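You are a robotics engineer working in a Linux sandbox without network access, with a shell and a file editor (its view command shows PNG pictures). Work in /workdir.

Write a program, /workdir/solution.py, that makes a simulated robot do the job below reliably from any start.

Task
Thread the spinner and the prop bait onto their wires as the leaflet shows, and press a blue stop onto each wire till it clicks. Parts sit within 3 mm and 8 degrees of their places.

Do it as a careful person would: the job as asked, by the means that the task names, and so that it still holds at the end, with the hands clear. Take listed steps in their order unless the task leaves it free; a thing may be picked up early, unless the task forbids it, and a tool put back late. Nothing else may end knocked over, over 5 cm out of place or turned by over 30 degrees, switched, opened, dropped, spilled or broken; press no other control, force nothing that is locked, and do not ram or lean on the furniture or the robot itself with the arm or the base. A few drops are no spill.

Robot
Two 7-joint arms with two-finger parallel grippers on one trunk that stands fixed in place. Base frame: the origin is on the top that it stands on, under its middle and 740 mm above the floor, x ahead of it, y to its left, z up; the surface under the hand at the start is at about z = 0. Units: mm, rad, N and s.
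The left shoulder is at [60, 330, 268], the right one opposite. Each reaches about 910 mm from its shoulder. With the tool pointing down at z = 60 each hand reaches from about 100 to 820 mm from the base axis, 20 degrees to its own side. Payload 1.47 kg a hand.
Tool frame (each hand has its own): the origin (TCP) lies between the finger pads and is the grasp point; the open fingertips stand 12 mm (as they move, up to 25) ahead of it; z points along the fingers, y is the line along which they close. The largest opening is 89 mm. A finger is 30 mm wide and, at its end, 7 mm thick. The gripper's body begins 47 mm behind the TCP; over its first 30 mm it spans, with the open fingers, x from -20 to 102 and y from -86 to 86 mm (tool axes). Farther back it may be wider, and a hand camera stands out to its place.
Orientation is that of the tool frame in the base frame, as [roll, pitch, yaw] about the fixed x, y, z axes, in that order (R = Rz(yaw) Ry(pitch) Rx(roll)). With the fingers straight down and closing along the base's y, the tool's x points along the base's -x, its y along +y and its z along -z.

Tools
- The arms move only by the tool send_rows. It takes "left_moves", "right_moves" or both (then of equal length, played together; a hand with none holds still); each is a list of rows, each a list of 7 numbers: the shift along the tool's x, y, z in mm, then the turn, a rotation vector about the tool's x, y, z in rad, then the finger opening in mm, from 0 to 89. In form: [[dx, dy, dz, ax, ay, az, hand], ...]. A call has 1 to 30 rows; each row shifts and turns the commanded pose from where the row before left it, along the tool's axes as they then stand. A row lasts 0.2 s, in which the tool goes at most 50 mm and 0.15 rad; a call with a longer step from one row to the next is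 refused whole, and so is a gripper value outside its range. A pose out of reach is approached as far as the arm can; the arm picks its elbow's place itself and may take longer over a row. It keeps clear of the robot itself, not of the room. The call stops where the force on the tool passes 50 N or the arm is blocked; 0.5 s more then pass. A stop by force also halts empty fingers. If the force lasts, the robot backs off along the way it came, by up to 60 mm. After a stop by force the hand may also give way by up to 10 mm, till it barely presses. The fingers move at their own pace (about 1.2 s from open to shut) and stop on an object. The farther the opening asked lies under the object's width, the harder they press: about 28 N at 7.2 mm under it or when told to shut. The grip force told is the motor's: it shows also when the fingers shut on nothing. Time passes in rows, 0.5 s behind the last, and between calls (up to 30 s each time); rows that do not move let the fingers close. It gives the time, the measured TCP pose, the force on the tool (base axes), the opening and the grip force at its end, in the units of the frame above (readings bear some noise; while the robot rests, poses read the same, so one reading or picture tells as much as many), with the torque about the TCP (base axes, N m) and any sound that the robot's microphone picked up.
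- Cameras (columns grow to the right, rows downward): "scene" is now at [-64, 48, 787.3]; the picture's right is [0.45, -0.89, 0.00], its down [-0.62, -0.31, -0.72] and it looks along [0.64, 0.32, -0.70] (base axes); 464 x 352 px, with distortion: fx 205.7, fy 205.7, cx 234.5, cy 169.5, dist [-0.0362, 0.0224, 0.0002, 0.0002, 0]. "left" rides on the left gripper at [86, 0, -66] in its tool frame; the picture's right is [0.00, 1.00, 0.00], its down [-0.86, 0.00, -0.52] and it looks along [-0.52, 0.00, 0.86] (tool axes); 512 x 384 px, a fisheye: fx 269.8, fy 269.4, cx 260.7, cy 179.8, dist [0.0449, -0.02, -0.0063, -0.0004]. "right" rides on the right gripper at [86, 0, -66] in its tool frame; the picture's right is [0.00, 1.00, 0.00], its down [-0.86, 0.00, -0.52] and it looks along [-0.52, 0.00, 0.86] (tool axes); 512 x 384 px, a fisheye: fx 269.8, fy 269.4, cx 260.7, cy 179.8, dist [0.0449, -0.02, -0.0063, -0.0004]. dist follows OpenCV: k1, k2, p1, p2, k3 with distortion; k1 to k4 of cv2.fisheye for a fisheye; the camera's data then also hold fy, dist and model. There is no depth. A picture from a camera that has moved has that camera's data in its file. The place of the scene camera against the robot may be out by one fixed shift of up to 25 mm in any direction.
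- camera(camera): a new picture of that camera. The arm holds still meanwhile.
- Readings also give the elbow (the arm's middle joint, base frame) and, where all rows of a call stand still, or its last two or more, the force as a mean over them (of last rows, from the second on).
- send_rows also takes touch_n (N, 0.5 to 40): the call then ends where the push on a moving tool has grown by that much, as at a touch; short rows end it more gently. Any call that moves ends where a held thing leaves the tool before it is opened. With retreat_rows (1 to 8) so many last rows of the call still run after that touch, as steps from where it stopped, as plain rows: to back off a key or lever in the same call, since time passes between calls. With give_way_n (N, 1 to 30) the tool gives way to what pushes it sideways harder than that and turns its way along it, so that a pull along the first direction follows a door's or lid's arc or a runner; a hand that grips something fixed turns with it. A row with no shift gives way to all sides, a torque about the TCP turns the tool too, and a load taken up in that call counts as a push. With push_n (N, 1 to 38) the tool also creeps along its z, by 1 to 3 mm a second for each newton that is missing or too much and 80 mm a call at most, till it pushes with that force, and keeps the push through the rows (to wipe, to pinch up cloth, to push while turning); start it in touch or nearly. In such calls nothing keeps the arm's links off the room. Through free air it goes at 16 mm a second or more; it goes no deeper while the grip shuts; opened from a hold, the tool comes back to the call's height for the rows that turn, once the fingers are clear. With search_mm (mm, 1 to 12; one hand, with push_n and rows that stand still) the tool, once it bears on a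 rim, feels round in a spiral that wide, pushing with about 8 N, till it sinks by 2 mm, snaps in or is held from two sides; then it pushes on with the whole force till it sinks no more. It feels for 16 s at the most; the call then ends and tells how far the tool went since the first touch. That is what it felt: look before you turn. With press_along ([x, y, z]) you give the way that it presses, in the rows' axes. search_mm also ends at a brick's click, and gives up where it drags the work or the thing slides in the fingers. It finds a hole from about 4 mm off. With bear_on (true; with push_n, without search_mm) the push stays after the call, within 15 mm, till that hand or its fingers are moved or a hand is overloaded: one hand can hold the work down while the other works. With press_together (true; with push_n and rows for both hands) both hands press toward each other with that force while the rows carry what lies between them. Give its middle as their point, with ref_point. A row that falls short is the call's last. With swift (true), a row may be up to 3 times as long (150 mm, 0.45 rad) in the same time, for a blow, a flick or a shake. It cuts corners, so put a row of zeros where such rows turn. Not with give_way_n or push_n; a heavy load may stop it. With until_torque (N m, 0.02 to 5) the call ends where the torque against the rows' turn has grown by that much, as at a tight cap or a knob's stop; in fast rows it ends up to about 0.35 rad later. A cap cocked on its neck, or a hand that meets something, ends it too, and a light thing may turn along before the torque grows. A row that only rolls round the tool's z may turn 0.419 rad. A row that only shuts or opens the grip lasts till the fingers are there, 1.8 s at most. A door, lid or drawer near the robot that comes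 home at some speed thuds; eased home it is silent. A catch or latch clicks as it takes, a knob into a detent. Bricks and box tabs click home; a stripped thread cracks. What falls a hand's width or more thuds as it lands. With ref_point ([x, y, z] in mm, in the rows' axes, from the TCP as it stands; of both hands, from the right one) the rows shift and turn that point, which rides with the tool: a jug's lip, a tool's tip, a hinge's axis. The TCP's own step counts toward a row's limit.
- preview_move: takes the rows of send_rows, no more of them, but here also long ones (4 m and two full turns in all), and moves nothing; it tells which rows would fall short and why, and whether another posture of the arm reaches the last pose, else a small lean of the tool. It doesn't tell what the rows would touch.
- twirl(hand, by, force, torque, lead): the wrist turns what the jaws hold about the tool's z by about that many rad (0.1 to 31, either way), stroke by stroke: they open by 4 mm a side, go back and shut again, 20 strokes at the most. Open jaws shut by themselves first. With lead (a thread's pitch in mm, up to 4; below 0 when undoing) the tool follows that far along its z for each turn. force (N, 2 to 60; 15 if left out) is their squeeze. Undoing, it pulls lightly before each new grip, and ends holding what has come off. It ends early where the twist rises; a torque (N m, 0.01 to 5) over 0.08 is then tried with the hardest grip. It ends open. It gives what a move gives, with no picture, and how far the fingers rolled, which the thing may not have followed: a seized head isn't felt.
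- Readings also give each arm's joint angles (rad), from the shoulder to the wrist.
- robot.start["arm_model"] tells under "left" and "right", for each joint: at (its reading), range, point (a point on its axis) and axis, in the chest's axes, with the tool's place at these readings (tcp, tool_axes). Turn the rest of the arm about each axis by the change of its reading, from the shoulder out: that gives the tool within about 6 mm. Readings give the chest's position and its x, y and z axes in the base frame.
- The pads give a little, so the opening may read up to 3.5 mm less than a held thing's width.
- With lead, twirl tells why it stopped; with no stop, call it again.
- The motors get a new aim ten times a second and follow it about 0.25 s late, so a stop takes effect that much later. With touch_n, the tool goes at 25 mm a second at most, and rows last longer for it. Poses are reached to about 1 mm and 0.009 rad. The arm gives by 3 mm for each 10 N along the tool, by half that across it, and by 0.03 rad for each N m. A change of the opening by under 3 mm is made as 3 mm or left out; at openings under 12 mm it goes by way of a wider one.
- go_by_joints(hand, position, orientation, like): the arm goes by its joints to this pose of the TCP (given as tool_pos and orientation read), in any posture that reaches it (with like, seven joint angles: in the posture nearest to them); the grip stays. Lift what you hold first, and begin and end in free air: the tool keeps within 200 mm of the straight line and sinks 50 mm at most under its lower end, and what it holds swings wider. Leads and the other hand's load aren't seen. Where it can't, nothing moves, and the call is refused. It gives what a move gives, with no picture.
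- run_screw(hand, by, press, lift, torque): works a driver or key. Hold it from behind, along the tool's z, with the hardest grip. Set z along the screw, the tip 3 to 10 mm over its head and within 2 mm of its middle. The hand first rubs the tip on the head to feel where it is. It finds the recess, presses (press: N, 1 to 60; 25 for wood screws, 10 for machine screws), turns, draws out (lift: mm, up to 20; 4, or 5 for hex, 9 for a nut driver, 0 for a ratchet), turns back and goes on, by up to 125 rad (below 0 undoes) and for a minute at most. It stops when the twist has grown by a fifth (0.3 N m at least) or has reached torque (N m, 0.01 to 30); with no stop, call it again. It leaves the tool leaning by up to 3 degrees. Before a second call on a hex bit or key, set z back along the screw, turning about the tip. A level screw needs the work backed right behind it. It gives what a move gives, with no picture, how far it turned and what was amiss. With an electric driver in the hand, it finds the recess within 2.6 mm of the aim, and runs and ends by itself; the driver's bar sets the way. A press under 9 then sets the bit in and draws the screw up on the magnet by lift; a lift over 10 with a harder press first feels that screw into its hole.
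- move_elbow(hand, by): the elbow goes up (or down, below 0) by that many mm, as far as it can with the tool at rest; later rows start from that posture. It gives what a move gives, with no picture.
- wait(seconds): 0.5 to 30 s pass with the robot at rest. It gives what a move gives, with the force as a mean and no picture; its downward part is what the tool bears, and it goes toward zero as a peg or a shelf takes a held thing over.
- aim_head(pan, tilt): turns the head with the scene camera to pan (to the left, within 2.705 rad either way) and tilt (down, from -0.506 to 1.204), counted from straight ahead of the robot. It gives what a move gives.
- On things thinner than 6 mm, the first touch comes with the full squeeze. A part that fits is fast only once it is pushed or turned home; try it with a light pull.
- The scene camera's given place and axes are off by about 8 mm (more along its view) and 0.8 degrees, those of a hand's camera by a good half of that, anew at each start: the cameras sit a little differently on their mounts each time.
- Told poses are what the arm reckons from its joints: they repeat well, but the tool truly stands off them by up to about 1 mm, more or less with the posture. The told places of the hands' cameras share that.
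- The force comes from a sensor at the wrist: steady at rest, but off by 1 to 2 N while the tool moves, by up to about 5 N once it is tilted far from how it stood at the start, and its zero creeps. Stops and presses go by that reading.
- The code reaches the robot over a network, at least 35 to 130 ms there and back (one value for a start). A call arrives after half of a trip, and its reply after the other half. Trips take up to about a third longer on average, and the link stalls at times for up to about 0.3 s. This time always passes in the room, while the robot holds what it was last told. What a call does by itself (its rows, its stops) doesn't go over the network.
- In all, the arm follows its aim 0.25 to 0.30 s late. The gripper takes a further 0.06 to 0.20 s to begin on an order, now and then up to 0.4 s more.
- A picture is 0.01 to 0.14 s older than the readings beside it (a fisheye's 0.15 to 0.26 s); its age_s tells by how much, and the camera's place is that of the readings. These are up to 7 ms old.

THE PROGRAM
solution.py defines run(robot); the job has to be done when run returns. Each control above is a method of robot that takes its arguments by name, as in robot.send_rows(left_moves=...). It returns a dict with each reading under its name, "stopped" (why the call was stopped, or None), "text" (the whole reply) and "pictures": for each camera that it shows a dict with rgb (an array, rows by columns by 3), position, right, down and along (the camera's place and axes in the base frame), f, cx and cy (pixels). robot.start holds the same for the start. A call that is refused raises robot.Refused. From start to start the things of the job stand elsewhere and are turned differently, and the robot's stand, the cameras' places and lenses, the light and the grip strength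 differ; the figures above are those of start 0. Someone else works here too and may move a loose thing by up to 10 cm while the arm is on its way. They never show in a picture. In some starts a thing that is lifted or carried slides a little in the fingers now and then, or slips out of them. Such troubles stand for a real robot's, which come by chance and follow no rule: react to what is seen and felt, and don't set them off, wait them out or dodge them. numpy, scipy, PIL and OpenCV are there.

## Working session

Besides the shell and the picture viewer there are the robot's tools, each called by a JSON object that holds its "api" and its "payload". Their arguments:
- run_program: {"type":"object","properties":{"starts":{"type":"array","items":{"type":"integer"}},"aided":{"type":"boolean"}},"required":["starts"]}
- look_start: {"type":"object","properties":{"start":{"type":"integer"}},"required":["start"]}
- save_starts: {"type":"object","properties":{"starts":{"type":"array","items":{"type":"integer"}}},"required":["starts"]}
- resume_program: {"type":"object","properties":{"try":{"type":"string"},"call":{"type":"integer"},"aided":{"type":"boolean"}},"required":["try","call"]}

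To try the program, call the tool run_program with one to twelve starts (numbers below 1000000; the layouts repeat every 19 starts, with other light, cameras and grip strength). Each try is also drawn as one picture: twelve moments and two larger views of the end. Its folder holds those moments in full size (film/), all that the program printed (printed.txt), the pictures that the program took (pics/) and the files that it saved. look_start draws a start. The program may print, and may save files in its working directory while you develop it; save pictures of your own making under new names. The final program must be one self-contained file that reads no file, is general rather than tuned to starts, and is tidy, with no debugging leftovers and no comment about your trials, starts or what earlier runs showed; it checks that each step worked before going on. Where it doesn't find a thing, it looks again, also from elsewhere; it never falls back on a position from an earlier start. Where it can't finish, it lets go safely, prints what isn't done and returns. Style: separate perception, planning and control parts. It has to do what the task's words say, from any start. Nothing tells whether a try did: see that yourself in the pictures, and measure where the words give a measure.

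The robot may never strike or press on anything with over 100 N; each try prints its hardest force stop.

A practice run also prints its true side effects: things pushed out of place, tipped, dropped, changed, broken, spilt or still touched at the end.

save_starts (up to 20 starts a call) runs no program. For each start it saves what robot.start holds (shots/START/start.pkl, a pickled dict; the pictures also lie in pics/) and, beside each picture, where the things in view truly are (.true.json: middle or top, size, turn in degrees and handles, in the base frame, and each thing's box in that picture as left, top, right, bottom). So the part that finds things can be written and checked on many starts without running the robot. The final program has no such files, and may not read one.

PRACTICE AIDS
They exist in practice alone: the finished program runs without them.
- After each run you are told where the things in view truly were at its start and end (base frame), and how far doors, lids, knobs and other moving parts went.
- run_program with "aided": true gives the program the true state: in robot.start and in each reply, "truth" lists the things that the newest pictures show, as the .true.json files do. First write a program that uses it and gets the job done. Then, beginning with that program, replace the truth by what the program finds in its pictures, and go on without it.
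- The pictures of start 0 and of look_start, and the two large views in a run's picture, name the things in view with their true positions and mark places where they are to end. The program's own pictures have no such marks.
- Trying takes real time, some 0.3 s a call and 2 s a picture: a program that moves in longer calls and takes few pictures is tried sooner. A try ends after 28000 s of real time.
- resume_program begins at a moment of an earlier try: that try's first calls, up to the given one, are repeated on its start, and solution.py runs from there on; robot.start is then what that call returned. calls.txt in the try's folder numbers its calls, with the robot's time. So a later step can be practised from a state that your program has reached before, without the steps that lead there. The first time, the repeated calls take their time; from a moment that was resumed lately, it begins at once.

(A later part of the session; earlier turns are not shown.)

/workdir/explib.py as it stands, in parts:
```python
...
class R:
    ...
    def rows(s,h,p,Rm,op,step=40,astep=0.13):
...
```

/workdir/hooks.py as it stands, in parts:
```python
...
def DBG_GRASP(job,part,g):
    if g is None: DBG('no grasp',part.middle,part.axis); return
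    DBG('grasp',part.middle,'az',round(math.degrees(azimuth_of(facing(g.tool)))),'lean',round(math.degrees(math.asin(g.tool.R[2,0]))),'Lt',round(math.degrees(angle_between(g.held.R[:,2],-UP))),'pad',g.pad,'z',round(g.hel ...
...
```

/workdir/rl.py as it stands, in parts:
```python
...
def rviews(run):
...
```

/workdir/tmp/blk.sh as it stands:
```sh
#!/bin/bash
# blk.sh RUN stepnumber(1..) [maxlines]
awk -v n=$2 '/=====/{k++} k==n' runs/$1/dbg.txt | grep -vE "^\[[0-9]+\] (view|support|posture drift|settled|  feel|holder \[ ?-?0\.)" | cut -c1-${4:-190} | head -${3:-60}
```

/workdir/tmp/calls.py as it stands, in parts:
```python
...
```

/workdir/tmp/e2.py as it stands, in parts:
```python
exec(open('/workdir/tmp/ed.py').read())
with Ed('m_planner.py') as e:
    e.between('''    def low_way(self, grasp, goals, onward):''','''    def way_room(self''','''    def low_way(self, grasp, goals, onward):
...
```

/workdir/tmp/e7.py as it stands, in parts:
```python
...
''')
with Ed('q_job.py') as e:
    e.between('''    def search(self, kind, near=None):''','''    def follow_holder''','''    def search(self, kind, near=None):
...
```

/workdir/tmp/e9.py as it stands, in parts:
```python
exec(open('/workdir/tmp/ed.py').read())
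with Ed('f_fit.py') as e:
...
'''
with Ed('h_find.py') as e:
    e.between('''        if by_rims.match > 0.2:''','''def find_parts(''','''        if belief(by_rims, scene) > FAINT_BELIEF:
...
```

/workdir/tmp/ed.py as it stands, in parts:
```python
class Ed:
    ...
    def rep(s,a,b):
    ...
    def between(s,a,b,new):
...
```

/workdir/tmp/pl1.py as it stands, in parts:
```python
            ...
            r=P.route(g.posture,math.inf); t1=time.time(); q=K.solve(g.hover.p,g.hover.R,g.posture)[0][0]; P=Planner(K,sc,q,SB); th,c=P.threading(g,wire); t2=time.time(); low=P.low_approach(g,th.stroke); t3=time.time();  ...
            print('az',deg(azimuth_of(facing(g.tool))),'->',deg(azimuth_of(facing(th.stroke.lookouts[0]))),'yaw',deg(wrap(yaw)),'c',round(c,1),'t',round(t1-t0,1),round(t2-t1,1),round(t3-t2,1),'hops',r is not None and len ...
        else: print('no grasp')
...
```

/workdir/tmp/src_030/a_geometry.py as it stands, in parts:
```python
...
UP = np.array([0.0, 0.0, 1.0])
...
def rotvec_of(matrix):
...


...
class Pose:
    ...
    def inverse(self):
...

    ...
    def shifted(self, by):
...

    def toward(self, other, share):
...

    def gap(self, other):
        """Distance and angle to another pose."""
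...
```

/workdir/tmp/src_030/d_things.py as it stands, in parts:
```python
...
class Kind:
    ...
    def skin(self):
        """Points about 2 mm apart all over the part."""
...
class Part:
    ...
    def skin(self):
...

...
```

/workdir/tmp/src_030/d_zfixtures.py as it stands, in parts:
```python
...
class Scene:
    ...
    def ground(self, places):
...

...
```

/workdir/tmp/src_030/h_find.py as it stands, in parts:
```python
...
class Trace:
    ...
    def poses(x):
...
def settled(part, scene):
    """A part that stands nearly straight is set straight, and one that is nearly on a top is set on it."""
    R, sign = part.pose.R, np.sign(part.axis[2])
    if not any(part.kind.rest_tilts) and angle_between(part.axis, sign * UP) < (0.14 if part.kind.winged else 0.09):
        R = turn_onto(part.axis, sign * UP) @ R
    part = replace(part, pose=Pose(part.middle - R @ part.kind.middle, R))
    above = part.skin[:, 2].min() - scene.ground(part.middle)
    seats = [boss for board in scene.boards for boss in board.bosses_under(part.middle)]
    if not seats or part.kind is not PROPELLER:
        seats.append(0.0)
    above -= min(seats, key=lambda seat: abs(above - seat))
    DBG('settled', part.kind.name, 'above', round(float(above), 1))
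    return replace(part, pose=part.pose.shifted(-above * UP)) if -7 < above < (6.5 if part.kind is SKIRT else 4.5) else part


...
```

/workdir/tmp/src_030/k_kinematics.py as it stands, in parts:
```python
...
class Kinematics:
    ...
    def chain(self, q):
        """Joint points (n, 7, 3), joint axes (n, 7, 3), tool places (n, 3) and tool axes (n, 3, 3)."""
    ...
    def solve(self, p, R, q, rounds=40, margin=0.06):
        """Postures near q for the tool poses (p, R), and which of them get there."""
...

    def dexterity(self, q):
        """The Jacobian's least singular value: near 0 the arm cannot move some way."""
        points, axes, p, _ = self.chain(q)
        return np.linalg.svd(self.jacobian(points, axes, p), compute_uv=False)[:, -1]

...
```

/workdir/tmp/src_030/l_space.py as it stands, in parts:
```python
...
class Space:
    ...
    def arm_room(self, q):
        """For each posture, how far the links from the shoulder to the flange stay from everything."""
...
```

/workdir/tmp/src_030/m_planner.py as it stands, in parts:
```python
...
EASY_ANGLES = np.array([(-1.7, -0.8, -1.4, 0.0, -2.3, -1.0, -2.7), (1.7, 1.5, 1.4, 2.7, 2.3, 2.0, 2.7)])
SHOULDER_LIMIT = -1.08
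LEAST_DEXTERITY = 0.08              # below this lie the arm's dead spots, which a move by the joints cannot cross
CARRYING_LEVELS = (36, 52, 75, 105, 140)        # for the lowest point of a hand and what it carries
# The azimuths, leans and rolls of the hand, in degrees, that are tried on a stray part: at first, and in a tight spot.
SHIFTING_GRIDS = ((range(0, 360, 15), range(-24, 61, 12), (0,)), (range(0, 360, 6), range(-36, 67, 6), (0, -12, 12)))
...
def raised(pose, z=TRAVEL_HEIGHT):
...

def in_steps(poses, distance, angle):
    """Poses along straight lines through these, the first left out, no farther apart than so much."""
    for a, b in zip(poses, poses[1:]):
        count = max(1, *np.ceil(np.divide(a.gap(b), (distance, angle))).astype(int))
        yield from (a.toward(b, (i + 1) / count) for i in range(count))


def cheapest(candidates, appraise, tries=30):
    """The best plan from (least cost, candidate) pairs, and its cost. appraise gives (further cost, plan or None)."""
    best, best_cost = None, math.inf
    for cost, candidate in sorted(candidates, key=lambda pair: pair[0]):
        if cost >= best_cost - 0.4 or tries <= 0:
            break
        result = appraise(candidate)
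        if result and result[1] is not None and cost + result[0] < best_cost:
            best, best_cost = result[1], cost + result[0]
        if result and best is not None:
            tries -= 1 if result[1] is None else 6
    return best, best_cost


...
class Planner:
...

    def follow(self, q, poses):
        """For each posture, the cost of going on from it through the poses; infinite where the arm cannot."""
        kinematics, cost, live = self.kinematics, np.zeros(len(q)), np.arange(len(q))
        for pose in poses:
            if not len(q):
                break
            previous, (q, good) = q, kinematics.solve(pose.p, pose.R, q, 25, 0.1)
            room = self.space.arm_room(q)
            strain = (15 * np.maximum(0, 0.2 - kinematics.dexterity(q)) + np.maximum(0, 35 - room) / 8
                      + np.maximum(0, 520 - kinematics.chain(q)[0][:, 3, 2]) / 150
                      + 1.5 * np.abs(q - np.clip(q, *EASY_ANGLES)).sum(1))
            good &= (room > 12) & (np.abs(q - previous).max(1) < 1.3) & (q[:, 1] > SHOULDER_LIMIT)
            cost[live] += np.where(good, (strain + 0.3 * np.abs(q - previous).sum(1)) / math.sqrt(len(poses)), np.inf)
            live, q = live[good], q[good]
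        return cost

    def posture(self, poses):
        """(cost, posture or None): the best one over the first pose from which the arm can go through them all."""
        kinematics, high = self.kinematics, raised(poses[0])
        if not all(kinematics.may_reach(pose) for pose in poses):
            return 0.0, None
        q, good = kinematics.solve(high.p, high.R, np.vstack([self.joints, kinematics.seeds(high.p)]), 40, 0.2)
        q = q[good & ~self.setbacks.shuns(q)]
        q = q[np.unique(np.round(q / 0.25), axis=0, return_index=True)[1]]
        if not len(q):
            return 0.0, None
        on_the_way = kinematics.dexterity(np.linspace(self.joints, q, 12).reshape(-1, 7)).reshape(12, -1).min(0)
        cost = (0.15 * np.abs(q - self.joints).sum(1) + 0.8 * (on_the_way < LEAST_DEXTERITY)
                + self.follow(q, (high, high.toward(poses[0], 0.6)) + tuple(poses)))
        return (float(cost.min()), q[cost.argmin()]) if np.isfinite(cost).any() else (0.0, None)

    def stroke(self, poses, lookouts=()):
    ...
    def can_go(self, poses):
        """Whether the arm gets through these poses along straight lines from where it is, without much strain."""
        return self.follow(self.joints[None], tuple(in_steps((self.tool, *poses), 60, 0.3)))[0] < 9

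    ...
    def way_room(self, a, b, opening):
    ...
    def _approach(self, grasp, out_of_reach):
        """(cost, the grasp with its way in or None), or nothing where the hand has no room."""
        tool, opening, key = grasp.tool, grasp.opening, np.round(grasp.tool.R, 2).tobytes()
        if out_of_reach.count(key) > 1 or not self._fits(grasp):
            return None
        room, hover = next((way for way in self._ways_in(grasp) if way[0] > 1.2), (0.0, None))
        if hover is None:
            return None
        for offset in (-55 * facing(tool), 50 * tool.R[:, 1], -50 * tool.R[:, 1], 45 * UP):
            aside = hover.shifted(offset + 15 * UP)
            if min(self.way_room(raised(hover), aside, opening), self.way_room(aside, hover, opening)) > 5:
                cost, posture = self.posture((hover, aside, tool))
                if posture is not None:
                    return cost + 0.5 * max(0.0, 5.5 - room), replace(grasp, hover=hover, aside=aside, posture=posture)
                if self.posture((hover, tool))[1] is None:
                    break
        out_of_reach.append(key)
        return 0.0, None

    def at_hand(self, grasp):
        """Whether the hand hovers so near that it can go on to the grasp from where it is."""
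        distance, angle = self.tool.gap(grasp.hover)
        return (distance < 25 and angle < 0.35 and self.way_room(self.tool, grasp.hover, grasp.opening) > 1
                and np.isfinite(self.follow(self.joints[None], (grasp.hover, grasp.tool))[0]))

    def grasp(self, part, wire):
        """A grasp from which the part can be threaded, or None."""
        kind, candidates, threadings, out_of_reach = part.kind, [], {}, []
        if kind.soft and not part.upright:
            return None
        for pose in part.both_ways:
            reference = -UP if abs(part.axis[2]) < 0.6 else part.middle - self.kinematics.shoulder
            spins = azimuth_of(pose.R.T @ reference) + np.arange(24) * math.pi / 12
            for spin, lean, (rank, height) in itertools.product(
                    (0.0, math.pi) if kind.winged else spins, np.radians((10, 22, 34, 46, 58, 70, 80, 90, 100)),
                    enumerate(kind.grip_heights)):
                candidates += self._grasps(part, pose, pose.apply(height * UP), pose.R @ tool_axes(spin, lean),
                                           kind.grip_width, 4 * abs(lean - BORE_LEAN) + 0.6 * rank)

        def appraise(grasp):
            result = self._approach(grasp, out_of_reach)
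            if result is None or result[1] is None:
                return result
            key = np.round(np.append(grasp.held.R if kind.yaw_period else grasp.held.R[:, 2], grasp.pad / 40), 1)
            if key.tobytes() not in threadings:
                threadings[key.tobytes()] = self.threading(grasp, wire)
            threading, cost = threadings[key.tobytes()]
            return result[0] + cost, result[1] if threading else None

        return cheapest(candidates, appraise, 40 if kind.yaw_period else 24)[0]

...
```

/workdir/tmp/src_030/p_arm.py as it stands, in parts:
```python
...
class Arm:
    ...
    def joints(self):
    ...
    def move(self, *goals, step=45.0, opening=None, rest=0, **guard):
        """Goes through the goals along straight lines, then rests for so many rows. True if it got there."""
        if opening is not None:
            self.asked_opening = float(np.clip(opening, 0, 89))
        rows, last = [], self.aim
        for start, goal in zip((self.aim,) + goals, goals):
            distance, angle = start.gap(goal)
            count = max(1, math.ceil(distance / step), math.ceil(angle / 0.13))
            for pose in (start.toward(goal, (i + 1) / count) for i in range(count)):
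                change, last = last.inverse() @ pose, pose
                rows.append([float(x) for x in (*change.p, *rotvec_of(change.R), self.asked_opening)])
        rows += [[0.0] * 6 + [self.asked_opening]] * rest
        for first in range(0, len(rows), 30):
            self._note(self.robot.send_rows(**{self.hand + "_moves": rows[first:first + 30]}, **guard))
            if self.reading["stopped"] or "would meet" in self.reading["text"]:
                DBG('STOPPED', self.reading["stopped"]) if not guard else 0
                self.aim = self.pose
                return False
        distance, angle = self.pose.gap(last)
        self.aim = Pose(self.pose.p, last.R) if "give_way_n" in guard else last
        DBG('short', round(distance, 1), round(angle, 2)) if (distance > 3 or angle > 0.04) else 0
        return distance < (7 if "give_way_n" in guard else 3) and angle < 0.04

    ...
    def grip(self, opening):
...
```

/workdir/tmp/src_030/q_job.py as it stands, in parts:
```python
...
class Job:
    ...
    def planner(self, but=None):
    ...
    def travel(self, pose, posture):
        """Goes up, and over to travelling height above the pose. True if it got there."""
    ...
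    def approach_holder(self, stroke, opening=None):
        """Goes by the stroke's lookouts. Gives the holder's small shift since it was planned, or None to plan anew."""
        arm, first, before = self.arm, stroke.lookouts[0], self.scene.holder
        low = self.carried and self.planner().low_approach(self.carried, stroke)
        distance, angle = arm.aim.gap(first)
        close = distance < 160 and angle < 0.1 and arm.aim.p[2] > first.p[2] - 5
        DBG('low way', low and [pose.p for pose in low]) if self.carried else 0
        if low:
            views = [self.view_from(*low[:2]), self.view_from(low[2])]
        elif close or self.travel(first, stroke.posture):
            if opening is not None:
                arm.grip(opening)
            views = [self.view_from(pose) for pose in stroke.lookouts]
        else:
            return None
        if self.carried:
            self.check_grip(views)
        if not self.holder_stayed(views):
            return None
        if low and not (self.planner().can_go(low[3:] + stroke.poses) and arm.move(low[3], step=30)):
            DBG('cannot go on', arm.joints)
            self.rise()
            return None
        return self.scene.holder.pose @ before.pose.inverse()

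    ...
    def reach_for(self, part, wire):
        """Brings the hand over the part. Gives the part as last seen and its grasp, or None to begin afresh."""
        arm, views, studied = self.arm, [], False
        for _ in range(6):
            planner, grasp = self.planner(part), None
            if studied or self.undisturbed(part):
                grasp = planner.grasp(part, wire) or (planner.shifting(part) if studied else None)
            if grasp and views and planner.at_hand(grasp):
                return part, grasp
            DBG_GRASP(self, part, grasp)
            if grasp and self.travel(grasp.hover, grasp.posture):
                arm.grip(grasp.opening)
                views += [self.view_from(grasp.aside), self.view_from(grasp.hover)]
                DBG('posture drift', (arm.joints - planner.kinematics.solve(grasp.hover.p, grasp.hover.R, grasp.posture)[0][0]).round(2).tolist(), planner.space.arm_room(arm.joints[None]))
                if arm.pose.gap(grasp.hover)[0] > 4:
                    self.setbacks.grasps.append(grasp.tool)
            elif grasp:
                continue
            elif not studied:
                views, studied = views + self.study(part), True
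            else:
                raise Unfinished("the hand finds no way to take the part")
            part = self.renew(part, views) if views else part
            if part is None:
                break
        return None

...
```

```bash
cd /workdir && cp -r src tmp/src_before31 && sed -i 's/V\[:8\]/V[:9]/g' rl.py && (python3 tmp/pl1.py 030_start5 030_start36 030_start35 > tmp/pl_old.txt 2>&1 &) ; sleep 20; cat > tmp/e1.py <<'EOF'
exec(open('/workdir/tmp/ed.py').read())
with Ed('h_find.py') as e:
    e.rep('''    above = part.skin[:, 2].min() - scene.ground(part.middle)
    seats''','''    lowest = part.skin[:, 2].min()
    above = lowest - scene.ground(part.middle)
    seats''')
    e.rep('''    return replace(part, pose=part.pose.shifted(-above * UP)) if -7 < above < (6.5 if part.kind is SKIRT else 4.5) else part
''','''    if not -7 < above < (6.5 if part.kind is SKIRT else 4.5):
        above = min(lowest, 0.0)
    return replace(part, pose=part.pose.shifted(-above * UP))
''')
with Ed('k_kinematics.py') as e:
    e.rep('''    def dexterity(self, q):''','''    def track(self, q, start, goal):
        """The postures in which a straight move ends, and how much faster than the tool a joint goes on the way.

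        That pace is infinite where the arm falls short or a joint comes near its end.
        """
        pace, before = np.zeros(len(q)), start
        for pose in in_steps((start, goal), 35, 0.14):
            previous, (q, done) = q, self.solve(pose.p, pose.R, q, 12, 0.0)
            done &= ((q > self.low + 0.08) & (q < self.high - 0.08)).all(1)
            distance, angle = before.gap(pose)
            rate = np.abs(q - previous).max(1) / max(0.05, math.hypot(distance / 300, angle))
            pace, before = np.maximum(pace, np.where(done, rate, np.inf)), pose
        return q, pace

    def dexterity(self, q):''')
with Ed('m_planner.py') as e:
    e.between('def in_steps(','def cheapest(','')
    e.between('    def follow(self, q, poses):','    def posture(self, poses):','''    def follow(self, q, start, poses):
        """For each posture, the cost of going on from its pose through these; infinite where the arm cannot."""
        kinematics, cost, live = self.kinematics, np.zeros(len(q)), np.arange(len(q))
        for before, pose in zip((start, *poses), poses):
            if not len(q):
                break
            previous, (q, pace) = q, kinematics.track(q, before, pose)
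            room = self.space.arm_room(q)
            strain = (15 * np.maximum(0, 0.2 - kinematics.dexterity(q)) + np.maximum(0, 35 - room) / 8
                      + np.maximum(0, 520 - kinematics.chain(q)[0][:, 3, 2]) / 150
                      + 1.5 * np.abs(q - np.clip(q, *EASY_ANGLES)).sum(1) + 8 * np.maximum(0, q[:, 3] - FOLDED_ELBOW)
                      + np.maximum(0, pace - 2.5) + 0.3 * np.abs(q - previous).sum(1))
            good = (pace < GREATEST_PACE) & (room > 12) & (q[:, 1] > SHOULDER_LIMIT)
            cost[live] += np.where(good, strain / math.sqrt(len(poses)), np.inf)
            live, q = live[good], q[good]
        return cost

''')
    e.rep("self.follow(q, (high, high.toward(poses[0], 0.6)) + tuple(poses)))","self.follow(q, high, (high, high.toward(poses[0], 0.6), *poses)))")
    e.rep("self.follow(self.joints[None], tuple(in_steps((self.tool, *poses), 60, 0.3)))[0] < 9","self.follow(self.joints[None], self.tool, tuple(in_steps((self.tool, *poses), 60, 0.3)))[0] < 9")
    e.rep('''SHOULDER_LIMIT = -1.08
''','''SHOULDER_LIMIT = -1.08
FOLDED_ELBOW = 2.85                 # from here on the wrist comes near the robot's body
GREATEST_PACE = 4.5                 # where a joint has to go faster, the arm leaves the foreseen way
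''')
    e.rep("min(self.way_room(raised(hover), aside, opening), self.way_room(aside, hover, opening)) > 5:\n                cost, posture = self.posture((hover, aside, tool))",
          "min(self.way_room(raised(aside), aside, opening), self.way_room(aside, hover, opening)) > 5:\n                cost, posture = self.posture((aside, hover, tool))")
    e.between('    def at_hand(self, grasp):','    def grasp(self, part, wire):','''    def hovers_over(self, grasp):
        distance, angle = self.tool.gap(grasp.hover)
        return distance < 25 and angle < 0.35

    def can_go_on(self, grasp):
        """Whether the hand can go on to the grasp from where it hovers."""
        return (self.way_room(self.tool, grasp.hover, grasp.opening) > 1
                and np.isfinite(self.follow(self.joints[None], self.tool, (grasp.hover, grasp.tool))[0]))

''')
s=open('/workdir/src/a_geometry.py').read()
s+='''

def in_steps(poses, distance, angle):
    """Poses along straight lines through these, the first left out, no farther apart than so much."""
    for a, b in zip(poses, poses[1:]):
        count = max(1, *np.ceil(np.divide(a.gap(b), (distance, angle))).astype(int))
        yield from (a.toward(b, (i + 1) / count) for i in range(count))
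'''
open('/workdir/src/a_geometry.py','w').write(s)
with Ed('p_arm.py') as e:
    e.between("        for start, goal in zip((self.aim,) + goals, goals):","        rows += [[0.0]",'''        for pose in in_steps((self.aim, *goals), step, 0.13):
            change, last = last.inverse() @ pose, pose
            rows.append([float(x) for x in (*change.p, *rotvec_of(change.R), self.asked_opening)])
''')
    e.rep('''"would meet" in self.reading["text"]''','''"out of reach" in self.reading["text"]''')
with Ed('q_job.py') as e:
    e.between("            if grasp and views and planner.at_hand(grasp):","                arm.grip(grasp.opening)",'''            if grasp and views and planner.hovers_over(grasp):
                if planner.can_go_on(grasp):
                    return part, grasp
                DBG('cannot go on to grasp', arm.joints)
                self.setbacks.grasps.append(grasp.tool)
                continue
            DBG_GRASP(self, part, grasp)
            if grasp and self.travel(grasp.aside, grasp.posture):
''')
    e.rep("close = distance < 160 and angle < 0.1 and arm.aim.p[2] > first.p[2] - 5","""close = (distance < 160 and angle < 0.1 and arm.aim.p[2] > first.p[2] - 5
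                 and self.planner().can_go(stroke.lookouts + stroke.poses))""")
EOF
python3 tmp/e1.py; sed -i 's/P.follow(q\[None\],tuple/P.follow(q[None],P.tool,tuple/' tmp/pl1.py; cat src/a_geometry.py; sleep 200; cat tmp/pl_old.txt
```

```text
"""Threads a spinner and a prop bait onto the two wires of their holder and caps both wires.

The file has five parts: geometry, the models of the parts, perception, planning and control.
Lengths are in mm, angles in rad, forces in N; places are in the robot's base frame.
"""
import copy
import itertools
import math
from dataclasses import dataclass, field, replace
from functools import cached_property

import cv2
import numpy as np
from scipy import ndimage
from scipy.optimize import least_squares
from scipy.spatial import ConvexHull, Delaunay, cKDTree
from scipy.spatial.transform import Rotation

# ======================================================================================
# Geometry
# ======================================================================================

UP = np.array([0.0, 0.0, 1.0])


def unit(v):
    v = np.asarray(v, float)
    return v / np.maximum(np.linalg.norm(v, axis=-1, keepdims=True), 1e-12)


def norm(v):
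    return float(np.linalg.norm(v))


def wrap(angle, period=2 * math.pi):
    return (angle + period / 2) % period - period / 2


def heading(azimuth):
    return np.array([math.cos(azimuth), math.sin(azimuth), 0.0])


def azimuth_of(v):
    return math.atan2(v[1], v[0])


def angle_between(a, b):
    return math.acos(float(np.clip(unit(a) @ unit(b), -1, 1)))


def turn(rotvec):
    return cv2.Rodrigues(np.asarray(rotvec, float))[0]


def rotvec_of(matrix):
    return Rotation.from_matrix(matrix).as_rotvec()


def roll_pitch_yaw(R):
    yaw = math.atan2(R[1, 0], R[0, 0])
    rest = turn(-yaw * UP) @ R
    return [math.atan2(-rest[1, 2], rest[1, 1]), math.atan2(-rest[2, 0], rest[0, 0]), yaw]


def turn_onto(a, b):
    """The least turn that takes direction a to direction b."""
    axis = np.cross(a, b)
    if norm(axis) < 1e-9:
        return np.eye(3) if np.dot(a, b) > 0 else turn(frame_along(a)[:, 0] * math.pi)
    return turn(unit(axis) * angle_between(a, b))


def frame_along(z, hint=(1.0, 0.0, 0.0)):
    """Axes whose third is z and whose first lies as near to the hint as it can."""
    z = unit(z)
    x = np.asarray(hint, float) - z * (z @ hint)
    if norm(x) < 1e-3:
        x = np.cross(z, [0.0, 1.0, 0.0]) if abs(z[1]) < 0.9 else np.cross(z, UP)
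    x = unit(x)
    return np.column_stack([x, np.cross(z, x), z])


def tool_axes(azimuth, lean):
    """Tool axes with level jaws, the fingers leaning toward the azimuth and the camera on that side."""
    h = heading(azimuth)
    z = h * math.sin(lean) - UP * math.cos(lean)
    x = h * math.cos(lean) + UP * math.sin(lean)
    return np.column_stack([x, np.cross(z, x), z])


@dataclass(frozen=True)
class Pose:
    p: np.ndarray
    R: np.ndarray

    def __matmul__(self, other):
        return Pose(self.p + self.R @ other.p, self.R @ other.R)

    def inverse(self):
        return Pose(-self.R.T @ self.p, self.R.T)

    def apply(self, points):
        return np.asarray(points) @ self.R.T + self.p

    def local(self, points):
        return (np.asarray(points) - self.p) @ self.R

    def shifted(self, by):
        return Pose(self.p + by, self.R)

    def toward(self, other, share):
        return Pose(self.p + (other.p - self.p) * share,
                    self.R @ turn(rotvec_of(self.R.T @ other.R) * share))

    def gap(self, other):
        """Distance and angle to another pose."""
        return norm(other.p - self.p), norm(rotvec_of(self.R.T @ other.R))


def in_steps(poses, distance, angle):
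    """Poses along straight lines through these, the first left out, no farther apart than so much."""
    for a, b in zip(poses, poses[1:]):
        count = max(1, *np.ceil(np.divide(a.gap(b), (distance, angle))).astype(int))
        yield from (a.toward(b, (i + 1) / count) for i in range(count))
start 5 -32
     propeller az 45 -> 13 yaw 45 c 3.9 t 2.3 0.5 0.2 hops 2 low (86, 67, 165, np.float64(1.4))
         skirt az 12 -> 25 yaw 45 c 1.9 t 1.1 0.3 0.1 hops 2 low (95, 95, 126, np.float64(2.1))
    white bead az -63 -> -34 yaw 60 c 2.8 t 1.6 0.6 0.2 hops 6 low (66, 66, 57, np.float64(0.8))
 bullet weight az -9 -> -25 yaw 15 c 1.5 t 0.9 0.5 0.2 hops 1 low (71, 66, 100, np.float64(0.6))
  striped body az -8 -> -9 yaw 30 c 2.4 t 1.8 0.5 0.3 hops 1 low None
      red bead az -57 -> -28 yaw 60 c 2.5 t 1.8 0.5 0.2 hops 7 low (66, 66, 164, np.float64(3.6))
      red bead az 9 -> 22 yaw 45 c 1.6 t 1.1 0.7 0.7 hops 3 low (170, 170, 181, np.float64(1.8))
 spinner blade no grasp
          head az 22 -> -69 yaw 0 c 3.0 t 2.9 0.8 0.2 hops 2 low (68, 66, 196, np.float64(6.7))
    white bead az -14 -> -16 yaw 30 c 1.5 t 1.3 0.5 0.2 hops 2 low (66, 66, 42, np.float64(2.2))
     propeller az 45 -> -32 yaw 0 c 2.5 t 1.2 0.2 0.3 hops 5 low None
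          stop az -62 -> -33 yaw 60 c 1.5 t 1.5 0.4 0.2 hops 2 low (66, 66, 187, np.float64(1.2))
          stop az 27 -> 26 yaw 30 c 1.5 t 1.7 0.6 0.7 hops 3 low None
start 36 44
     propeller az 40 -> 44 yaw 0 c 3.9 t 2.3 0.5 0.2 hops 2 low (86, 67, 205, np.float64(0.5))
         skirt az 16 -> 30 yaw -30 c 1.8 t 1.1 0.4 0.2 hops 2 low (95, 95, 335, np.float64(3.9))
    white bead az 21 -> 35 yaw -30 c 2.7 t 1.8 0.7 0.2 hops 1 low (66, 66, 9, np.float64(0.4))
 bullet weight az 52 -> 36 yaw -60 c 1.5 t 1.4 0.5 0.2 hops 1 low (83, 66, 215, np.float64(0.6))
  striped body az 40 -> 39 yaw -45 c 2.6 t 2.0 0.5 0.2 hops 5 low (91, 86, 146, np.float64(1.6))
      red bead az -10 -> -26 yaw -60 c 1.6 t 1.2 0.5 0.2 hops 2 low (66, 66, 51, np.float64(2.4))
      red bead az 46 -> 30 yaw -60 c 1.1 t 2.3 0.5 0.2 hops 4 low (68, 68, 47, np.float64(0.8))
 spinner blade az -75 -> -31 yaw 105 c 3.6 t 2.0 0.3 0.2 hops 4 low (64, 78, 64, np.float64(0.4))
          head az 3 -> 83 yaw -180 c 3.6 t 2.5 0.7 0.8 hops 2 low None
    white bead az 23 -> 21 yaw -45 c 1.6 t 1.4 0.5 0.2 hops 3 low (66, 66, 171, np.float64(2.6))
     propeller az 40 -> 44 yaw 0 c 1.3 t 1.1 0.1 0.2 hops 2 low (86, 67, 193, np.float64(0.4))
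          stop az 72 -> 40 yaw -75 c 1.4 t 1.6 0.4 0.2 hops 2 low (67, 67, 49, np.float64(0.6))
          stop az -63 -> -35 yaw -15 c 1.5 t 2.3 0.6 0.3 hops 5 low (66, 66, 310, np.float64(0.5))
start 35 125
     propeller az 36 -> -55 yaw -180 c 4.1 t 1.8 0.5 0.3 hops 3 low None
         skirt az 25 -> 30 yaw -120 c 1.6 t 1.8 0.5 0.6 hops 3 low (199, 199, 330, np.float64(4.3))
    white bead az -55 -> -21 yaw -90 c 1.7 t 2.4 0.6 0.3 hops 4 low (67, 67, 254, np.float64(1.5))
 bullet weight az 24 -> 29 yaw -120 c 1.7 t 2.0 0.7 0.7 hops 3 low (175, 175, 336, np.float64(1.4))
  striped body az 1 -> 36 yaw -90 c 1.7 t 1.3 0.4 0.2 hops 1 low (91, 86, 173, np.float64(0.9))
      red bead az 18 -> -22 yaw -165 c 2.8 t 1.1 0.6 0.2 hops 2 low (66, 66, 118, np.float64(2.7))
      red bead az 6 -> -19 yaw -150 c 1.5 t 0.9 0.5 0.2 hops 1 low (66, 66, 46, np.float64(0.8))
 spinner blade az -147 -> -55 yaw 0 c 2.1 t 0.5 0.1 0.5 hops 2 low (135, 153, 185, np.float64(0.8))
          head az 20 -> 24 yaw 0 c 2.3 t 1.7 0.1 0.2 hops 3 low (68, 66, 244, np.float64(4.6))
    white bead az -72 -> -37 yaw -90 c 2.2 t 1.7 0.6 0.2 hops 3 low (66, 66, 267, np.float64(1.1))
     propeller az 37 -> -55 yaw -180 c 3.0 t 1.0 0.5 0.3 hops 5 low None
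          stop az 28 -> 33 yaw -120 c 1.2 t 1.8 0.6 0.2 hops 5 low (67, 67, 79, np.float64(0.6))
          stop az -17 -> -13 yaw -120 c 2.0 t 1.3 0.5 0.2 hops 7 low (66, 66, 120, np.float64(3.8))
```

```bash
cd /workdir && (python3 tmp/pl1.py 030_start5 030_start36 > tmp/pl_a.txt 2>&1 & python3 tmp/pl1.py 030_start35 030_start26 > tmp/pl_b.txt 2>&1; wait); cat tmp/pl_a.txt tmp/pl_b.txt | sed 's/np.float64//'; bash tmp/blk.sh 030_start5 8 50
```

```text
start 5 -32
     propeller az 45 -> 13 yaw 45 c 3.9 t 2.8 0.6 0.2 hops 3 low (86, 67, 165, (1.5))
         skirt az 12 -> 25 yaw 45 c 1.9 t 1.3 0.4 0.2 hops 2 low (95, 95, 126, (2.0))
    white bead az -63 -> -34 yaw 60 c 2.8 t 2.0 0.7 0.2 hops 6 low (66, 66, 57, (0.8))
 bullet weight az -9 -> -25 yaw 15 c 1.5 t 1.1 0.5 0.2 hops 1 low (71, 66, 100, (0.6))
  striped body az 7 -> -9 yaw 15 c 2.2 t 2.3 0.6 0.4 hops 2 low (102, 102, 159, (4.8))
      red bead az -57 -> -28 yaw 60 c 2.5 t 2.6 0.6 0.3 hops 7 low None
      red bead az -6 -> 22 yaw 60 c 1.8 t 1.2 0.8 0.7 hops 3 low (170, 170, 182, (4.4))
 spinner blade no grasp
          head az 22 -> -69 yaw 0 c 3.0 t 3.3 0.9 0.2 hops 2 low (68, 66, 196, (6.8))
    white bead az 16 -> 29 yaw 45 c 1.5 t 2.1 0.6 0.2 hops 5 low (66, 66, 8, (1.0))
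     propeller az 45 -> -32 yaw 0 c 2.4 t 1.2 0.2 0.5 hops 1 low None
          stop az -62 -> -33 yaw 60 c 1.5 t 1.7 0.5 0.3 hops 1 low (66, 66, 187, (0.8))
          stop az 42 -> 26 yaw 15 c 1.6 t 2.0 0.7 0.8 hops 4 low None
start 36 44
     propeller az 40 -> 44 yaw 0 c 3.9 t 2.7 0.5 0.3 hops 3 low (86, 67, 205, (0.6))
         skirt az 16 -> 30 yaw -30 c 1.8 t 1.3 0.5 0.2 hops 2 low (95, 95, 335, (4.3))
    white bead az 21 -> -25 yaw -90 c 2.6 t 2.3 0.9 0.7 hops 1 low None
 bullet weight az 52 -> 36 yaw -60 c 1.5 t 1.6 0.6 0.2 hops 5 low (83, 66, 215, (0.6))
  striped body az 40 -> 39 yaw -45 c 2.6 t 2.1 0.6 0.2 hops 5 low (91, 86, 146, (2.1))
      red bead az 20 -> 34 yaw -30 c 1.6 t 1.3 0.5 0.2 hops 1 low (66, 66, 65, (1.8))
      red bead az 46 -> 45 yaw -45 c 1.6 t 2.6 0.8 0.2 hops 5 low (67, 67, 45, (0.7))
 spinner blade az -75 -> -31 yaw 105 c 3.7 t 2.1 0.3 0.2 hops 5 low (64, 78, 64, (0.4))
          head az 3 -> 83 yaw -180 c 3.6 t 2.8 0.7 0.7 hops 2 low None
    white bead az 38 -> 36 yaw -45 c 1.5 t 1.3 0.4 0.2 hops 2 low (66, 66, 158, (0.7))
     propeller az 40 -> 44 yaw 0 c 1.2 t 1.0 0.1 0.2 hops 1 low (86, 67, 193, (0.4))
          stop az 72 -> 40 yaw -75 c 1.4 t 1.7 0.5 0.2 hops 2 low (67, 67, 49, (0.7))
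          stop az -63 -> -35 yaw -15 c 1.5 t 2.3 0.6 0.3 hops 5 low (66, 66, 310, (0.6))
start 35 125
     propeller az 36 -> -55 yaw -180 c 3.6 t 2.1 0.4 0.3 hops 3 low None
         skirt az 25 -> 30 yaw -120 c 1.6 t 2.2 0.6 0.7 hops 3 low (199, 199, 330, (5.0))
    white bead az -55 -> -21 yaw -90 c 1.7 t 2.7 0.6 0.3 hops 5 low (67, 67, 254, (1.5))
 bullet weight az 24 -> 29 yaw -120 c 1.7 t 2.2 0.7 0.7 hops 3 low (175, 175, 336, (1.5))
  striped body az -14 -> -24 yaw -135 c 1.7 t 1.4 0.5 0.2 hops 2 low (91, 86, 203, (1.4))
      red bead az 3 -> -22 yaw -150 c 1.9 t 1.2 0.7 0.2 hops 1 low (66, 66, 120, (0.8))
      red bead az 6 -> -19 yaw -150 c 1.5 t 0.9 0.6 0.2 hops 2 low (66, 66, 46, (0.8))
 spinner blade az -147 -> -55 yaw 0 c 2.2 t 0.7 0.1 0.2 hops 3 low (68, 84, 156, (2.0))
          head az 5 -> 9 yaw 0 c 2.3 t 2.5 0.2 0.6 hops 2 low None
    white bead az -72 -> -37 yaw -90 c 2.2 t 2.3 0.8 0.2 hops 6 low (66, 66, 267, (0.8))
     propeller az 37 -> -55 yaw -180 c 3.0 t 1.3 0.6 0.3 hops 5 low None
          stop az 28 -> 33 yaw -120 c 1.2 t 1.9 0.7 0.3 hops 5 low (67, 67, 79, (0.6))
          stop az 43 -> 47 yaw -120 c 1.5 t 2.1 0.5 0.2 hops 5 low (66, 66, 124, (2.3))
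start 26 -143
     propeller az 36 -> 37 yaw -180 c 2.2 t 1.2 0.1 0.2 hops 3 low (85, 66, 78, (0.4))
         skirt no grasp
    white bead az 11 -> 18 yaw 150 c 2.6 t 1.0 0.6 0.2 hops 3 low (66, 66, 119, (3.9))
 bullet weight az 32 -> 24 yaw 135 c 2.8 t 2.0 0.7 0.2 hops 2 low (83, 66, 144, (1.5))
  striped body az 12 -> 19 yaw 150 c 2.2 t 1.4 0.5 0.2 hops 2 low (91, 86, 37, (3.9))
      red bead az 34 -> 41 yaw 150 c 2.6 t 1.4 0.9 0.2 hops 1 low (66, 66, 167, (1.5))
      red bead az 3 -> 25 yaw 165 c 1.7 t 1.5 0.5 0.2 hops 3 low (66, 66, 104, (1.2))
 spinner blade az -28 -> 37 yaw 0 c 3.1 t 3.0 0.6 0.2 hops 6 low (69, 81, 248, (3.4))
          head az 24 -> 50 yaw -180 c 1.8 t 1.3 0.1 0.8 hops 2 low (170, 170, 265, (0.8))
    white bead az 25 -> 32 yaw 150 c 1.8 t 1.8 0.6 0.2 hops 3 low (66, 66, 283, (2.8))
     propeller az 36 -> 37 yaw -180 c 1.1 t 0.9 0.1 0.2 hops 2 low (85, 66, 118, (0.7))
          stop az 20 -> 27 yaw 150 c 1.7 t 2.0 0.6 0.2 hops 1 low (66, 66, 115, (2.8))
          stop az 27 -> 19 yaw 135 c 1.6 t 1.7 0.5 0.3 hops 2 low (77, 66, 314, (4.3))
[477] ===== spinner blade spinner 746.9
[477] no grasp [748.5 477.5  18.4] [-0.1  0.4  0.9]
[510] again spinner blade [748.7 477.4  16.8] [-0.   0.4  0.9] 0.98 5
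[510] grasp [748.7 477.4  18.2] az -7 lean 12 Lt 23 pad [-8.9  0.  17.7] z 1 SHIFT op 56.24641775940644 [-0.2  0.7 -0.   0.9  0.1  1.3 -0.4]
[518] again spinner blade [748.6 477.7  16.8] [-0.   0.4  0.9] 0.99 7
[522] short 11.0 0.01
[522] closed 10.0 [2.7 3.8 9.9]
[523] SLIPPED 0.0 [752.2 480.3  53.1] None
[525] short 6.6 0.01
[525] no grasp [748.6 477.7  18.2] [-0.   0.4  0.9]
[526] short 8.8 0.01
[557] again spinner blade [750.2 466.8  16.4] [-0.2  0.3  0.9] 0.99 5
[557] grasp [750.2 466.8  19.1] az 102 lean 25 Lt 46 pad [-11.9   0.   21.7] z 6  op 24.5 [ 0.   0.9 -0.3  0.7 -0.2  1.5  1.7]
[565] again spinner blade [750.4 467.   16.6] [-0.2  0.3  0.9] 0.98 7
[571] closed 10.3 [-0.6  0.6  0.1]
[572] load [ 0.4  0.2 -0.3]
[573] load [ 0.3  0.4 -0.1]
[574] in hand 0.8 score 153 next 83
[574] thread plan 43 -105 123.0 [ 0.7 -0.5 -0.3  2.6 -1.1  1.1  1.8]
[574] low way [array([744. , 484.8, 139.1]), array([510.7, 404.8, 150.1]), array([458.8, 387. , 152.6]), array([458.8, 387. , 239.6])]
[578] in hand 0.2 score 365 next 188
[584] enter True [  0.6  -0.4 -13.7] [ 0.3 -0.3  0.2]
[589] seated 1.5 [-0.1 -0.2  1. ]
[595] on wire spinner blade -139
[595] shows 194 0.85 0.85
[595] askew -107.5
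[603] turning 41 148 0
[610]   holds 10.3 [ 1.  -1.5  0. ]
[611]   turned (0.7735227641215042, 0.008929673843779632) [ 1.2 -2.4 -0.2]
[618] on wire spinner blade -27
[618] shows 212 0.97 0.62
[618] askew 5.2
```

```bash
cd /workdir && python3 tmp/calls.py 030_start5 518 527 900 | cut -c1-1100; bash tmp/blk.sh 030_start26 2 30
```

```text
518 camera   t None 0 0 op None None  
    taken
519 send_rows (1, array([ 0.1, -0.3,  0. ]), 56.3)  t 813.2 [749.8 479.7  75.2] [-0.2  0.8 -0.   1.3  0.1  0.8 -0.4] op 56.4 0.1  
    time: 813.2 | left_tool_pos: [749.8, 479.7, 75.2] | left_orientation: [3.138, -0.211, -0.105] | left_force: [0.3, -0.6, 0.3] | left_moment: [0.08, 0.08, 0.03] | left_opening: 56.4 | left_grip_force: 0.1 | left_joint angles: [-0.222, 0.843, -0.014, 1.304, 0.115, 0.799, -0.407] | left_elbow: [307.0, 386.9, 424.1] | right_tool_pos: [330.3, -198.8, 349.8] | right_orientation: [3.14, 0.002, 3.141] | right_force: [-0.1, -0.4, -0.5] | right_moment: [0.06, -0.01, -0.01] | right_opening: 88.8 | right_grip_force: 0.1 | right_joint angles: [0.581, -0.604, -0.091, 2.231, -0.051, 1.511, -2.632] | right_elbow: [-41.0, -402.0, 538.9] | left joints allow a turn about the tool's z of: [2.967, -3.84] | chest position: [-0.0, 0.1, 267.9] | chest axes: [[1.0, 0.0, 0.0], [0.0, 1.0, 0.0], [0.0, 0.0, 1.0]] | head pan, tilt: [0.394, 0.867]
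520 send_rows (4, array([-2.2,  0. , 10.3]), 56.3)  t 814.6 [750.  479.7  65. ] [-0.2  0.9 -0.   1.3  0.1  0.8 -0.4] op 56.4 0.0  
    time: 814.6 | left_tool_pos: [750.0, 479.7, 65.0] | left_orientation: [3.138, -0.21, -0.105] | left_force: [0.2, -0.8, 0.2] | left_mean force: [0.23, -0.73, 0.08] | left_moment: [0.11, 0.05, 0.04] | left_opening: 56.4 | left_grip_force: 0.0 | left_joint angles: [-0.223, 0.859, -0.012, 1.307, 0.115, 0.782, -0.41] | left_elbow: [310.0, 387.0, 420.0] | right_tool_pos: [330.3, -198.8, 349.8] | right_orientation: [3.14, 0.002, 3.141] | right_force: [-0.2, -0.5, -0.4] | right_mean force: [-0.16, -0.29, -0.44] | right_moment: [0.07, -0.02, -0.01] | right_opening: 88.8 | right_grip_force: 0.1 | right_joint angles: [0.581, -0.604, -0.091, 2.231, -0.051, 1.511, -2.632] | right_elbow: [-41.0, -402.0, 538.9] | left joints allow a turn about the tool's z of: [2.967, -3.84] | chest position: [-0.0, 0.1, 267.9] | chest axes: [[1.0, 0.0, 0.0], [0.0, 1.0, 0.0], [0.0, 0.0, 1.0]] | head pan, tilt: [0.394, 0.867]
521 send_rows (7, array([-5.1,  0. , 24. ]), 56.3) {'touch_n': 4} t 816.6 [750.3 479.8  40.2] [-0.2  0.9 -0.   1.3  0.1  0.7 -0.4] op 56.4 0.1  
    time: 816.6 | left_tool_pos: [750.3, 479.8, 40.2] | left_orientation: [3.138, -0.21, -0.105] | left_force: [0.2, -0.7, 0.3] | left_moment: [0.11, 0.05, 0.04] | left_opening: 56.4 | left_grip_force: 0.1 | left_joint angles: [-0.225, 0.901, -0.009, 1.307, 0.117, 0.74, -0.414] | left_elbow: [316.0, 389.0, 409.0] | right_tool_pos: [330.3, -198.8, 349.8] | right_orientation: [3.14, 0.002, 3.141] | right_force: [-0.1, -0.1, -0.3] | right_moment: [0.01, -0.01, -0.01] | right_opening: 88.8 | right_grip_force: 0.1 | right_joint angles: [0.581, -0.604, -0.091, 2.231, -0.051, 1.511, -2.632] | right_elbow: [-41.0,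 -402.0, 538.9] | left joints allow a turn about the tool's z of: [3.142, -3.84] | chest position: [-0.0, 0.1, 267.9] | chest axes: [[1.0, 0.0, 0.0], [0.0, 1.0, 0.0], [0.0, 0.0, 1.0]] | head pan, tilt: [0.394, 0.867]
522 send_rows (1, array([0., 0., 0.]), 0.0)  t 818.9 [752.7 483.6  50. ] [-0.2  0.9 -0.   1.3  0.1  0.7 -0.4] op 10.0 27.8  
    time: 818.9 | left_tool_pos: [752.7, 483.6, 50.0] | left_orientation: [-3.131, -0.217, -0.107] | left_force: [-0.8, 3.0, 10.5] | left_mean force: [-1.55, 0.5, 6.1] | left_moment: [0.19, 0.15, 0.0] | left_opening: 10.0 | left_grip_force: 27.8 | left_joint angles: [-0.22, 0.89, -0.017, 1.3, 0.11, 0.747, -0.408] | left_elbow: [313.9, 388.2, 411.9] | right_tool_pos: [330.2, -198.9, 349.9] | right_orientation: [3.14, 0.002, 3.141] | right_force: [0.3, -0.2, -0.3] | right_mean force: [-0.15, -0.33, -0.42] | right_moment: [0.03, 0.05, -0.01] | right_opening: 88.8 | right_grip_force: 0.1 | right_joint angles: [0.581, -0.604, -0.091, 2.231, -0.051, 1.511, -2.632] | right_elbow: [-41.0, -402.0, 538.9] | left joints allow a turn about the tool's z of: [3.142, -3.84] | chest position: [-0.1, -0.0, 267.9] | chest axes: [[1.0, -0.0001, 0.0003], [0.0001, 1.0, 0.0002], [-0.0003, -0.0002, 1.0]] | head pan, tilt: [0.394, 0.867]
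523 send_rows (3, array([ 1.2,  0. , -5.9]), 0.0)  t 820.0 [752.2 480.3  53.1] [-0.2  0.9 -0.   1.3  0.1  0.8 -0.4] op 0.0 14.5  
    time: 820.0 | left_tool_pos: [752.2, 480.3, 53.1] | left_orientation: [-3.135, -0.215, -0.106] | left_force: [-0.3, -0.9, 7.3] | left_mean force: [-0.02, 0.04, 7.1] | left_moment: [0.09, 0.1, 0.03] | left_opening: 0.0 | left_grip_force: 14.5 | left_joint angles: [-0.218, 0.883, -0.016, 1.304, 0.11, 0.754, -0.405] | left_elbow: [312.9, 387.0, 413.9] | right_tool_pos: [330.2, -198.8, 349.9] | right_orientation: [3.14, 0.002, 3.141] | right_force: [0.0, -0.5, -0.3] | right_mean force: [-0.14, -0.35, -0.42] | right_moment: [0.07, 0.0, -0.01] | right_opening: 88.8 | right_grip_force: 0.1 | right_joint angles: [0.581, -0.604, -0.091, 2.231, -0.051, 1.511, -2.632] | right_elbow: [-41.0, -402.0, 538.9] | left joints allow a turn about the tool's z of: [3.142, -3.84] | chest position: [-0.0, 0.1, 267.9] | chest axes: [[1.0, 0.0, 0.0002], [0.0, 1.0, 0.0001], [-0.0002, -0.0001, 1.0]] | head pan, tilt: [0.394, 0.867]
524 send_rows (1, array([0., 0., 0.]), 56.3)  t 822.0 [752.  480.1  52.7] [-0.2  0.9 -0.   1.3  0.1  0.8 -0.4] op 56.4 0.1  
    time: 822.0 | left_tool_pos: [752.0, 480.1, 52.7] | left_orientation: [-3.135, -0.213, -0.106] | left_force: [0.1, -0.5, 0.2] | left_mean force: [0.05, -0.54, 0.25] | left_moment: [0.08, 0.05, 0.03] | left_opening: 56.4 | left_grip_force: 0.1 | left_joint angles: [-0.218, 0.883, -0.016, 1.304, 0.11, 0.756, -0.405] | left_elbow: [312.9, 387.0, 413.9] | right_tool_pos: [330.3, -198.8, 349.8] | right_orientation: [3.14, 0.002, 3.141] | right_force: [-0.1, -0.3, -0.3] | right_mean force: [-0.15, -0.35, -0.37] | right_moment: [0.04, -0.01, -0.01] | right_opening: 88.8 | right_grip_force: 0.0 | right_joint angles: [0.581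, -0.604, -0.091, 2.231, -0.051, 1.511, -2.632] | right_elbow: [-41.0, -402.0, 538.9] | left joints allow a turn about the tool's z of: [2.967, -3.84] | chest position: [-0.0, 0.1, 267.9] | chest axes: [[1.0, 0.0, 0.0], [0.0, 1.0, 0.0], [0.0, 0.0, 1.0]] | head pan, tilt: [0.394, 0.867]
525 send_rows (3, array([  2.6,   0.6, -21.9]), 56.3)  t 823.2 [748.3 479.3  68.7] [-0.2  0.9 -0.   1.3  0.1  0.8 -0.4] op 56.4 0.0  
    time: 823.2 | left_tool_pos: [748.3, 479.3, 68.7] | left_orientation: [3.133, -0.201, -0.101] | left_force: [0.2, -0.4, 0.0] | left_moment: [0.05, 0.06, 0.02] | left_opening: 56.4 | left_grip_force: 0.0 | left_joint angles: [-0.225, 0.853, -0.01, 1.302, 0.113, 0.803, -0.405] | left_elbow: [308.8, 387.1, 421.1] | right_tool_pos: [330.3, -198.8, 349.8] | right_orientation: [3.14, 0.002, 3.141] | right_force: [0.0, -0.2, -0.1] | right_moment: [0.02, 0.0, -0.01] | right_opening: 88.8 | right_grip_force: 0.1 | right_joint angles: [0.581, -0.604, -0.091, 2.231, -0.051, 1.511, -2.632] | right_elbow: [-41.0, -402.0, 538.9] | left joints allow a turn about the tool's z of: [2.967, -3.84] | chest position: [-0.0, 0.1, 267.9] | chest axes: [[1.0, 0.0, 0.0], [0.0, 1.0, 0.0], [0.0, 0.0, 1.0]] | head pan, tilt: [0.394, 0.867]
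526 send_rows (5, array([  40.5,    0. , -190.7]), 0.0)  t 825.4 [749.5 480.6 261.3] [-0.2  0.7 -0.   0.9  0.1  1.3 -0.4] op 0.0 20.2  
    time: 825.4 | left_tool_pos: [749.5, 480.6, 261.3] | left_orientation: [3.135, -0.204, -0.101] | left_force: [0.1, -0.3, -0.4] | left_moment: [0.04, 0.03, 0.03] | left_opening: 0.0 | left_grip_force: 20.2 | left_joint angles: [-0.229, 0.735, -0.019, 0.949, 0.091, 1.269, -0.361] | left_elbow: [288.9, 383.9, 449.9] | right_tool_pos: [330.3, -198.8, 349.8] | right_orientation: [3.14, 0.002, 3.141] | right_force: [-0.1, -0.5, -0.4] | right_moment: [0.07, -0.01, -0.01] | right_opening: 88.8 | right_grip_force: 0.0 | right_joint angles: [0.581, -0.604, -0.091, 2.231, -0.051, 1.511, -2.632] | right_elbow: [-41.0, -402.0, 538.9] | left joints allow a turn about the tool's z of: [2.793, -3.665] | chest position: [-0.0, 0.1, 267.9] | chest axes: [[1.0, 0.0001, -0.0001], [-0.0001, 1.0, 0.0], [0.0001, 0.0, 1.0]] | head pan, tilt: [0.394, 0.867]
527 go_by_joints  {'position': array([711. , 471.3, 270. ]), 'like': array([-0.2,  0.4, -0.1,  1.5,  0.1,  0.9, -0.2])} t 827.1 [711.  471.4 270.6] [-0.2  0.4 -0.1  1.5  0.1  0.9 -0.2] op 0.0 20.8  
    time: 827.1 | left_tool_pos: [711.0, 471.4, 270.6] | left_orientation: [-3.107, -0.365, 0.052] | left_force: [0.3, -0.5, 0.1] | left_moment: [0.07, 0.09, 0.05] | left_opening: 0.0 | left_grip_force: 20.8 | left_joint angles: [-0.166, 0.386, -0.066, 1.539, 0.068, 0.852, -0.201] | left_elbow: [215.9, 360.1, 520.0] | right_tool_pos: [330.3, -198.8, 349.8] | right_orientation: [3.14, 0.0, 3.141] | right_force: [-0.2, -0.4, -0.6] | right_moment: [0.06, -0.03, -0.01] | right_opening: 88.8 | right_grip_force: 0.0 | right_joint angles: [0.581, -0.604, -0.091, 2.231, -0.051, 1.511, -2.632] | right_elbow: [-41.0, -402.0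, 538.9] | chest position: [-0.0, 0.1, 267.9] | chest axes: [[1.0, 0.0001, 0.0], [-0.0001, 1.0, 0.0], [0.0, 0.0, 1.0]] | head pan, tilt: [0.394, 0.867]
[68] ===== skirt spinner 122.0
[68] no grasp [886.2 524.6  12.9] [0.8 0.6 0. ]
[86] again skirt [886.2 524.9  13.1] [0.8 0.6 0.1] 1.28 4
[86] grasp [886.2 524.9  14.9] az 36 lean 48 Lt 131 pad [-7.5  0.  17.4] z 11 SHIFT op 39.59873200960678 [-0.1  0.9 -0.1  1.  -0.5  0.6  0.8]
[94] again skirt [886.2 524.8  13.4] [0.8 0.6 0.2] 1.29 6
[98] closed 16.7 [ 0.1 -0.6  0.2]
[99] load [ 0.  -0.2 -0.4]
[100] load [ 0.3 -0.1 -0.3]
[101] in hand -0.0 score 187 next 166
[101] low way down [array([871.6, 513.3,  83.1]), array([520.1, 479. ,  83.2]), array([520.1, 479. ,  51.2])]
[104] set down [535.  487.3  13.5] [0.9 0.5 0.1]
[106] no grasp [535.  487.3  13.5] [0.9 0.5 0.1]
[146] again skirt [536.1 488.1   9.2] [ 0.9  0.5 -0.2] 1.3 6
[146] grasp [536.1 488.1  10.5] az 30 lean -24 Lt 77 pad [-4.   0.  21.5] z 11 SHIFT op 39.59190974025728 [-0.3  0.5 -0.1  1.2  0.1  1.8  0.1]
[153] again skirt [535.7 488.2   9.7] [ 0.9  0.5 -0.2] 1.3 8
[157] closed 16.5 [ 0.7  0.1 -0.2]
[158] load [ 0.  -0.2 -0.3]
[159] load [ 0.1  0.1 -0.4]
[160] in hand -0.2 score 121 next 98
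[160] low way down [array([538.3, 489.5,  82.2]), array([524.9, 470.6,  78.4]), array([524.9, 470.6,  46.4])]
[163] set down [535.  486.6  23.9] [0.1 0.2 1. ]
[165] no grasp [535.  486.6  23.9] [0.1 0.2 1. ]
[200] again skirt [533.5 483.7  22.5] [ 0. -0.  1.] 1.26 6
[200] grasp [533.5 483.7  21. ] az 18 lean 46 Lt 46 pad [-4.   0.  17.4] z 41  op 27.8 [-0.3 -0.3  0.   2.7 -0.   0.   0. ]
[208] again skirt [533.5 483.7  22.1] [ 0. -0.  1.] 1.23 8
[214] closed 12.7 [0.4 0.1 0.8]
[215] load [ 0.1 -0.1 -0.3]
[216] load [ 0.  -0.2 -0.2]
[217] in hand -0.6 score 175 next 113
[217] thread plan -20 105 40.0 [ 0.7  0.1 -1.   2.  -2.1 -0.6  1.8]
```

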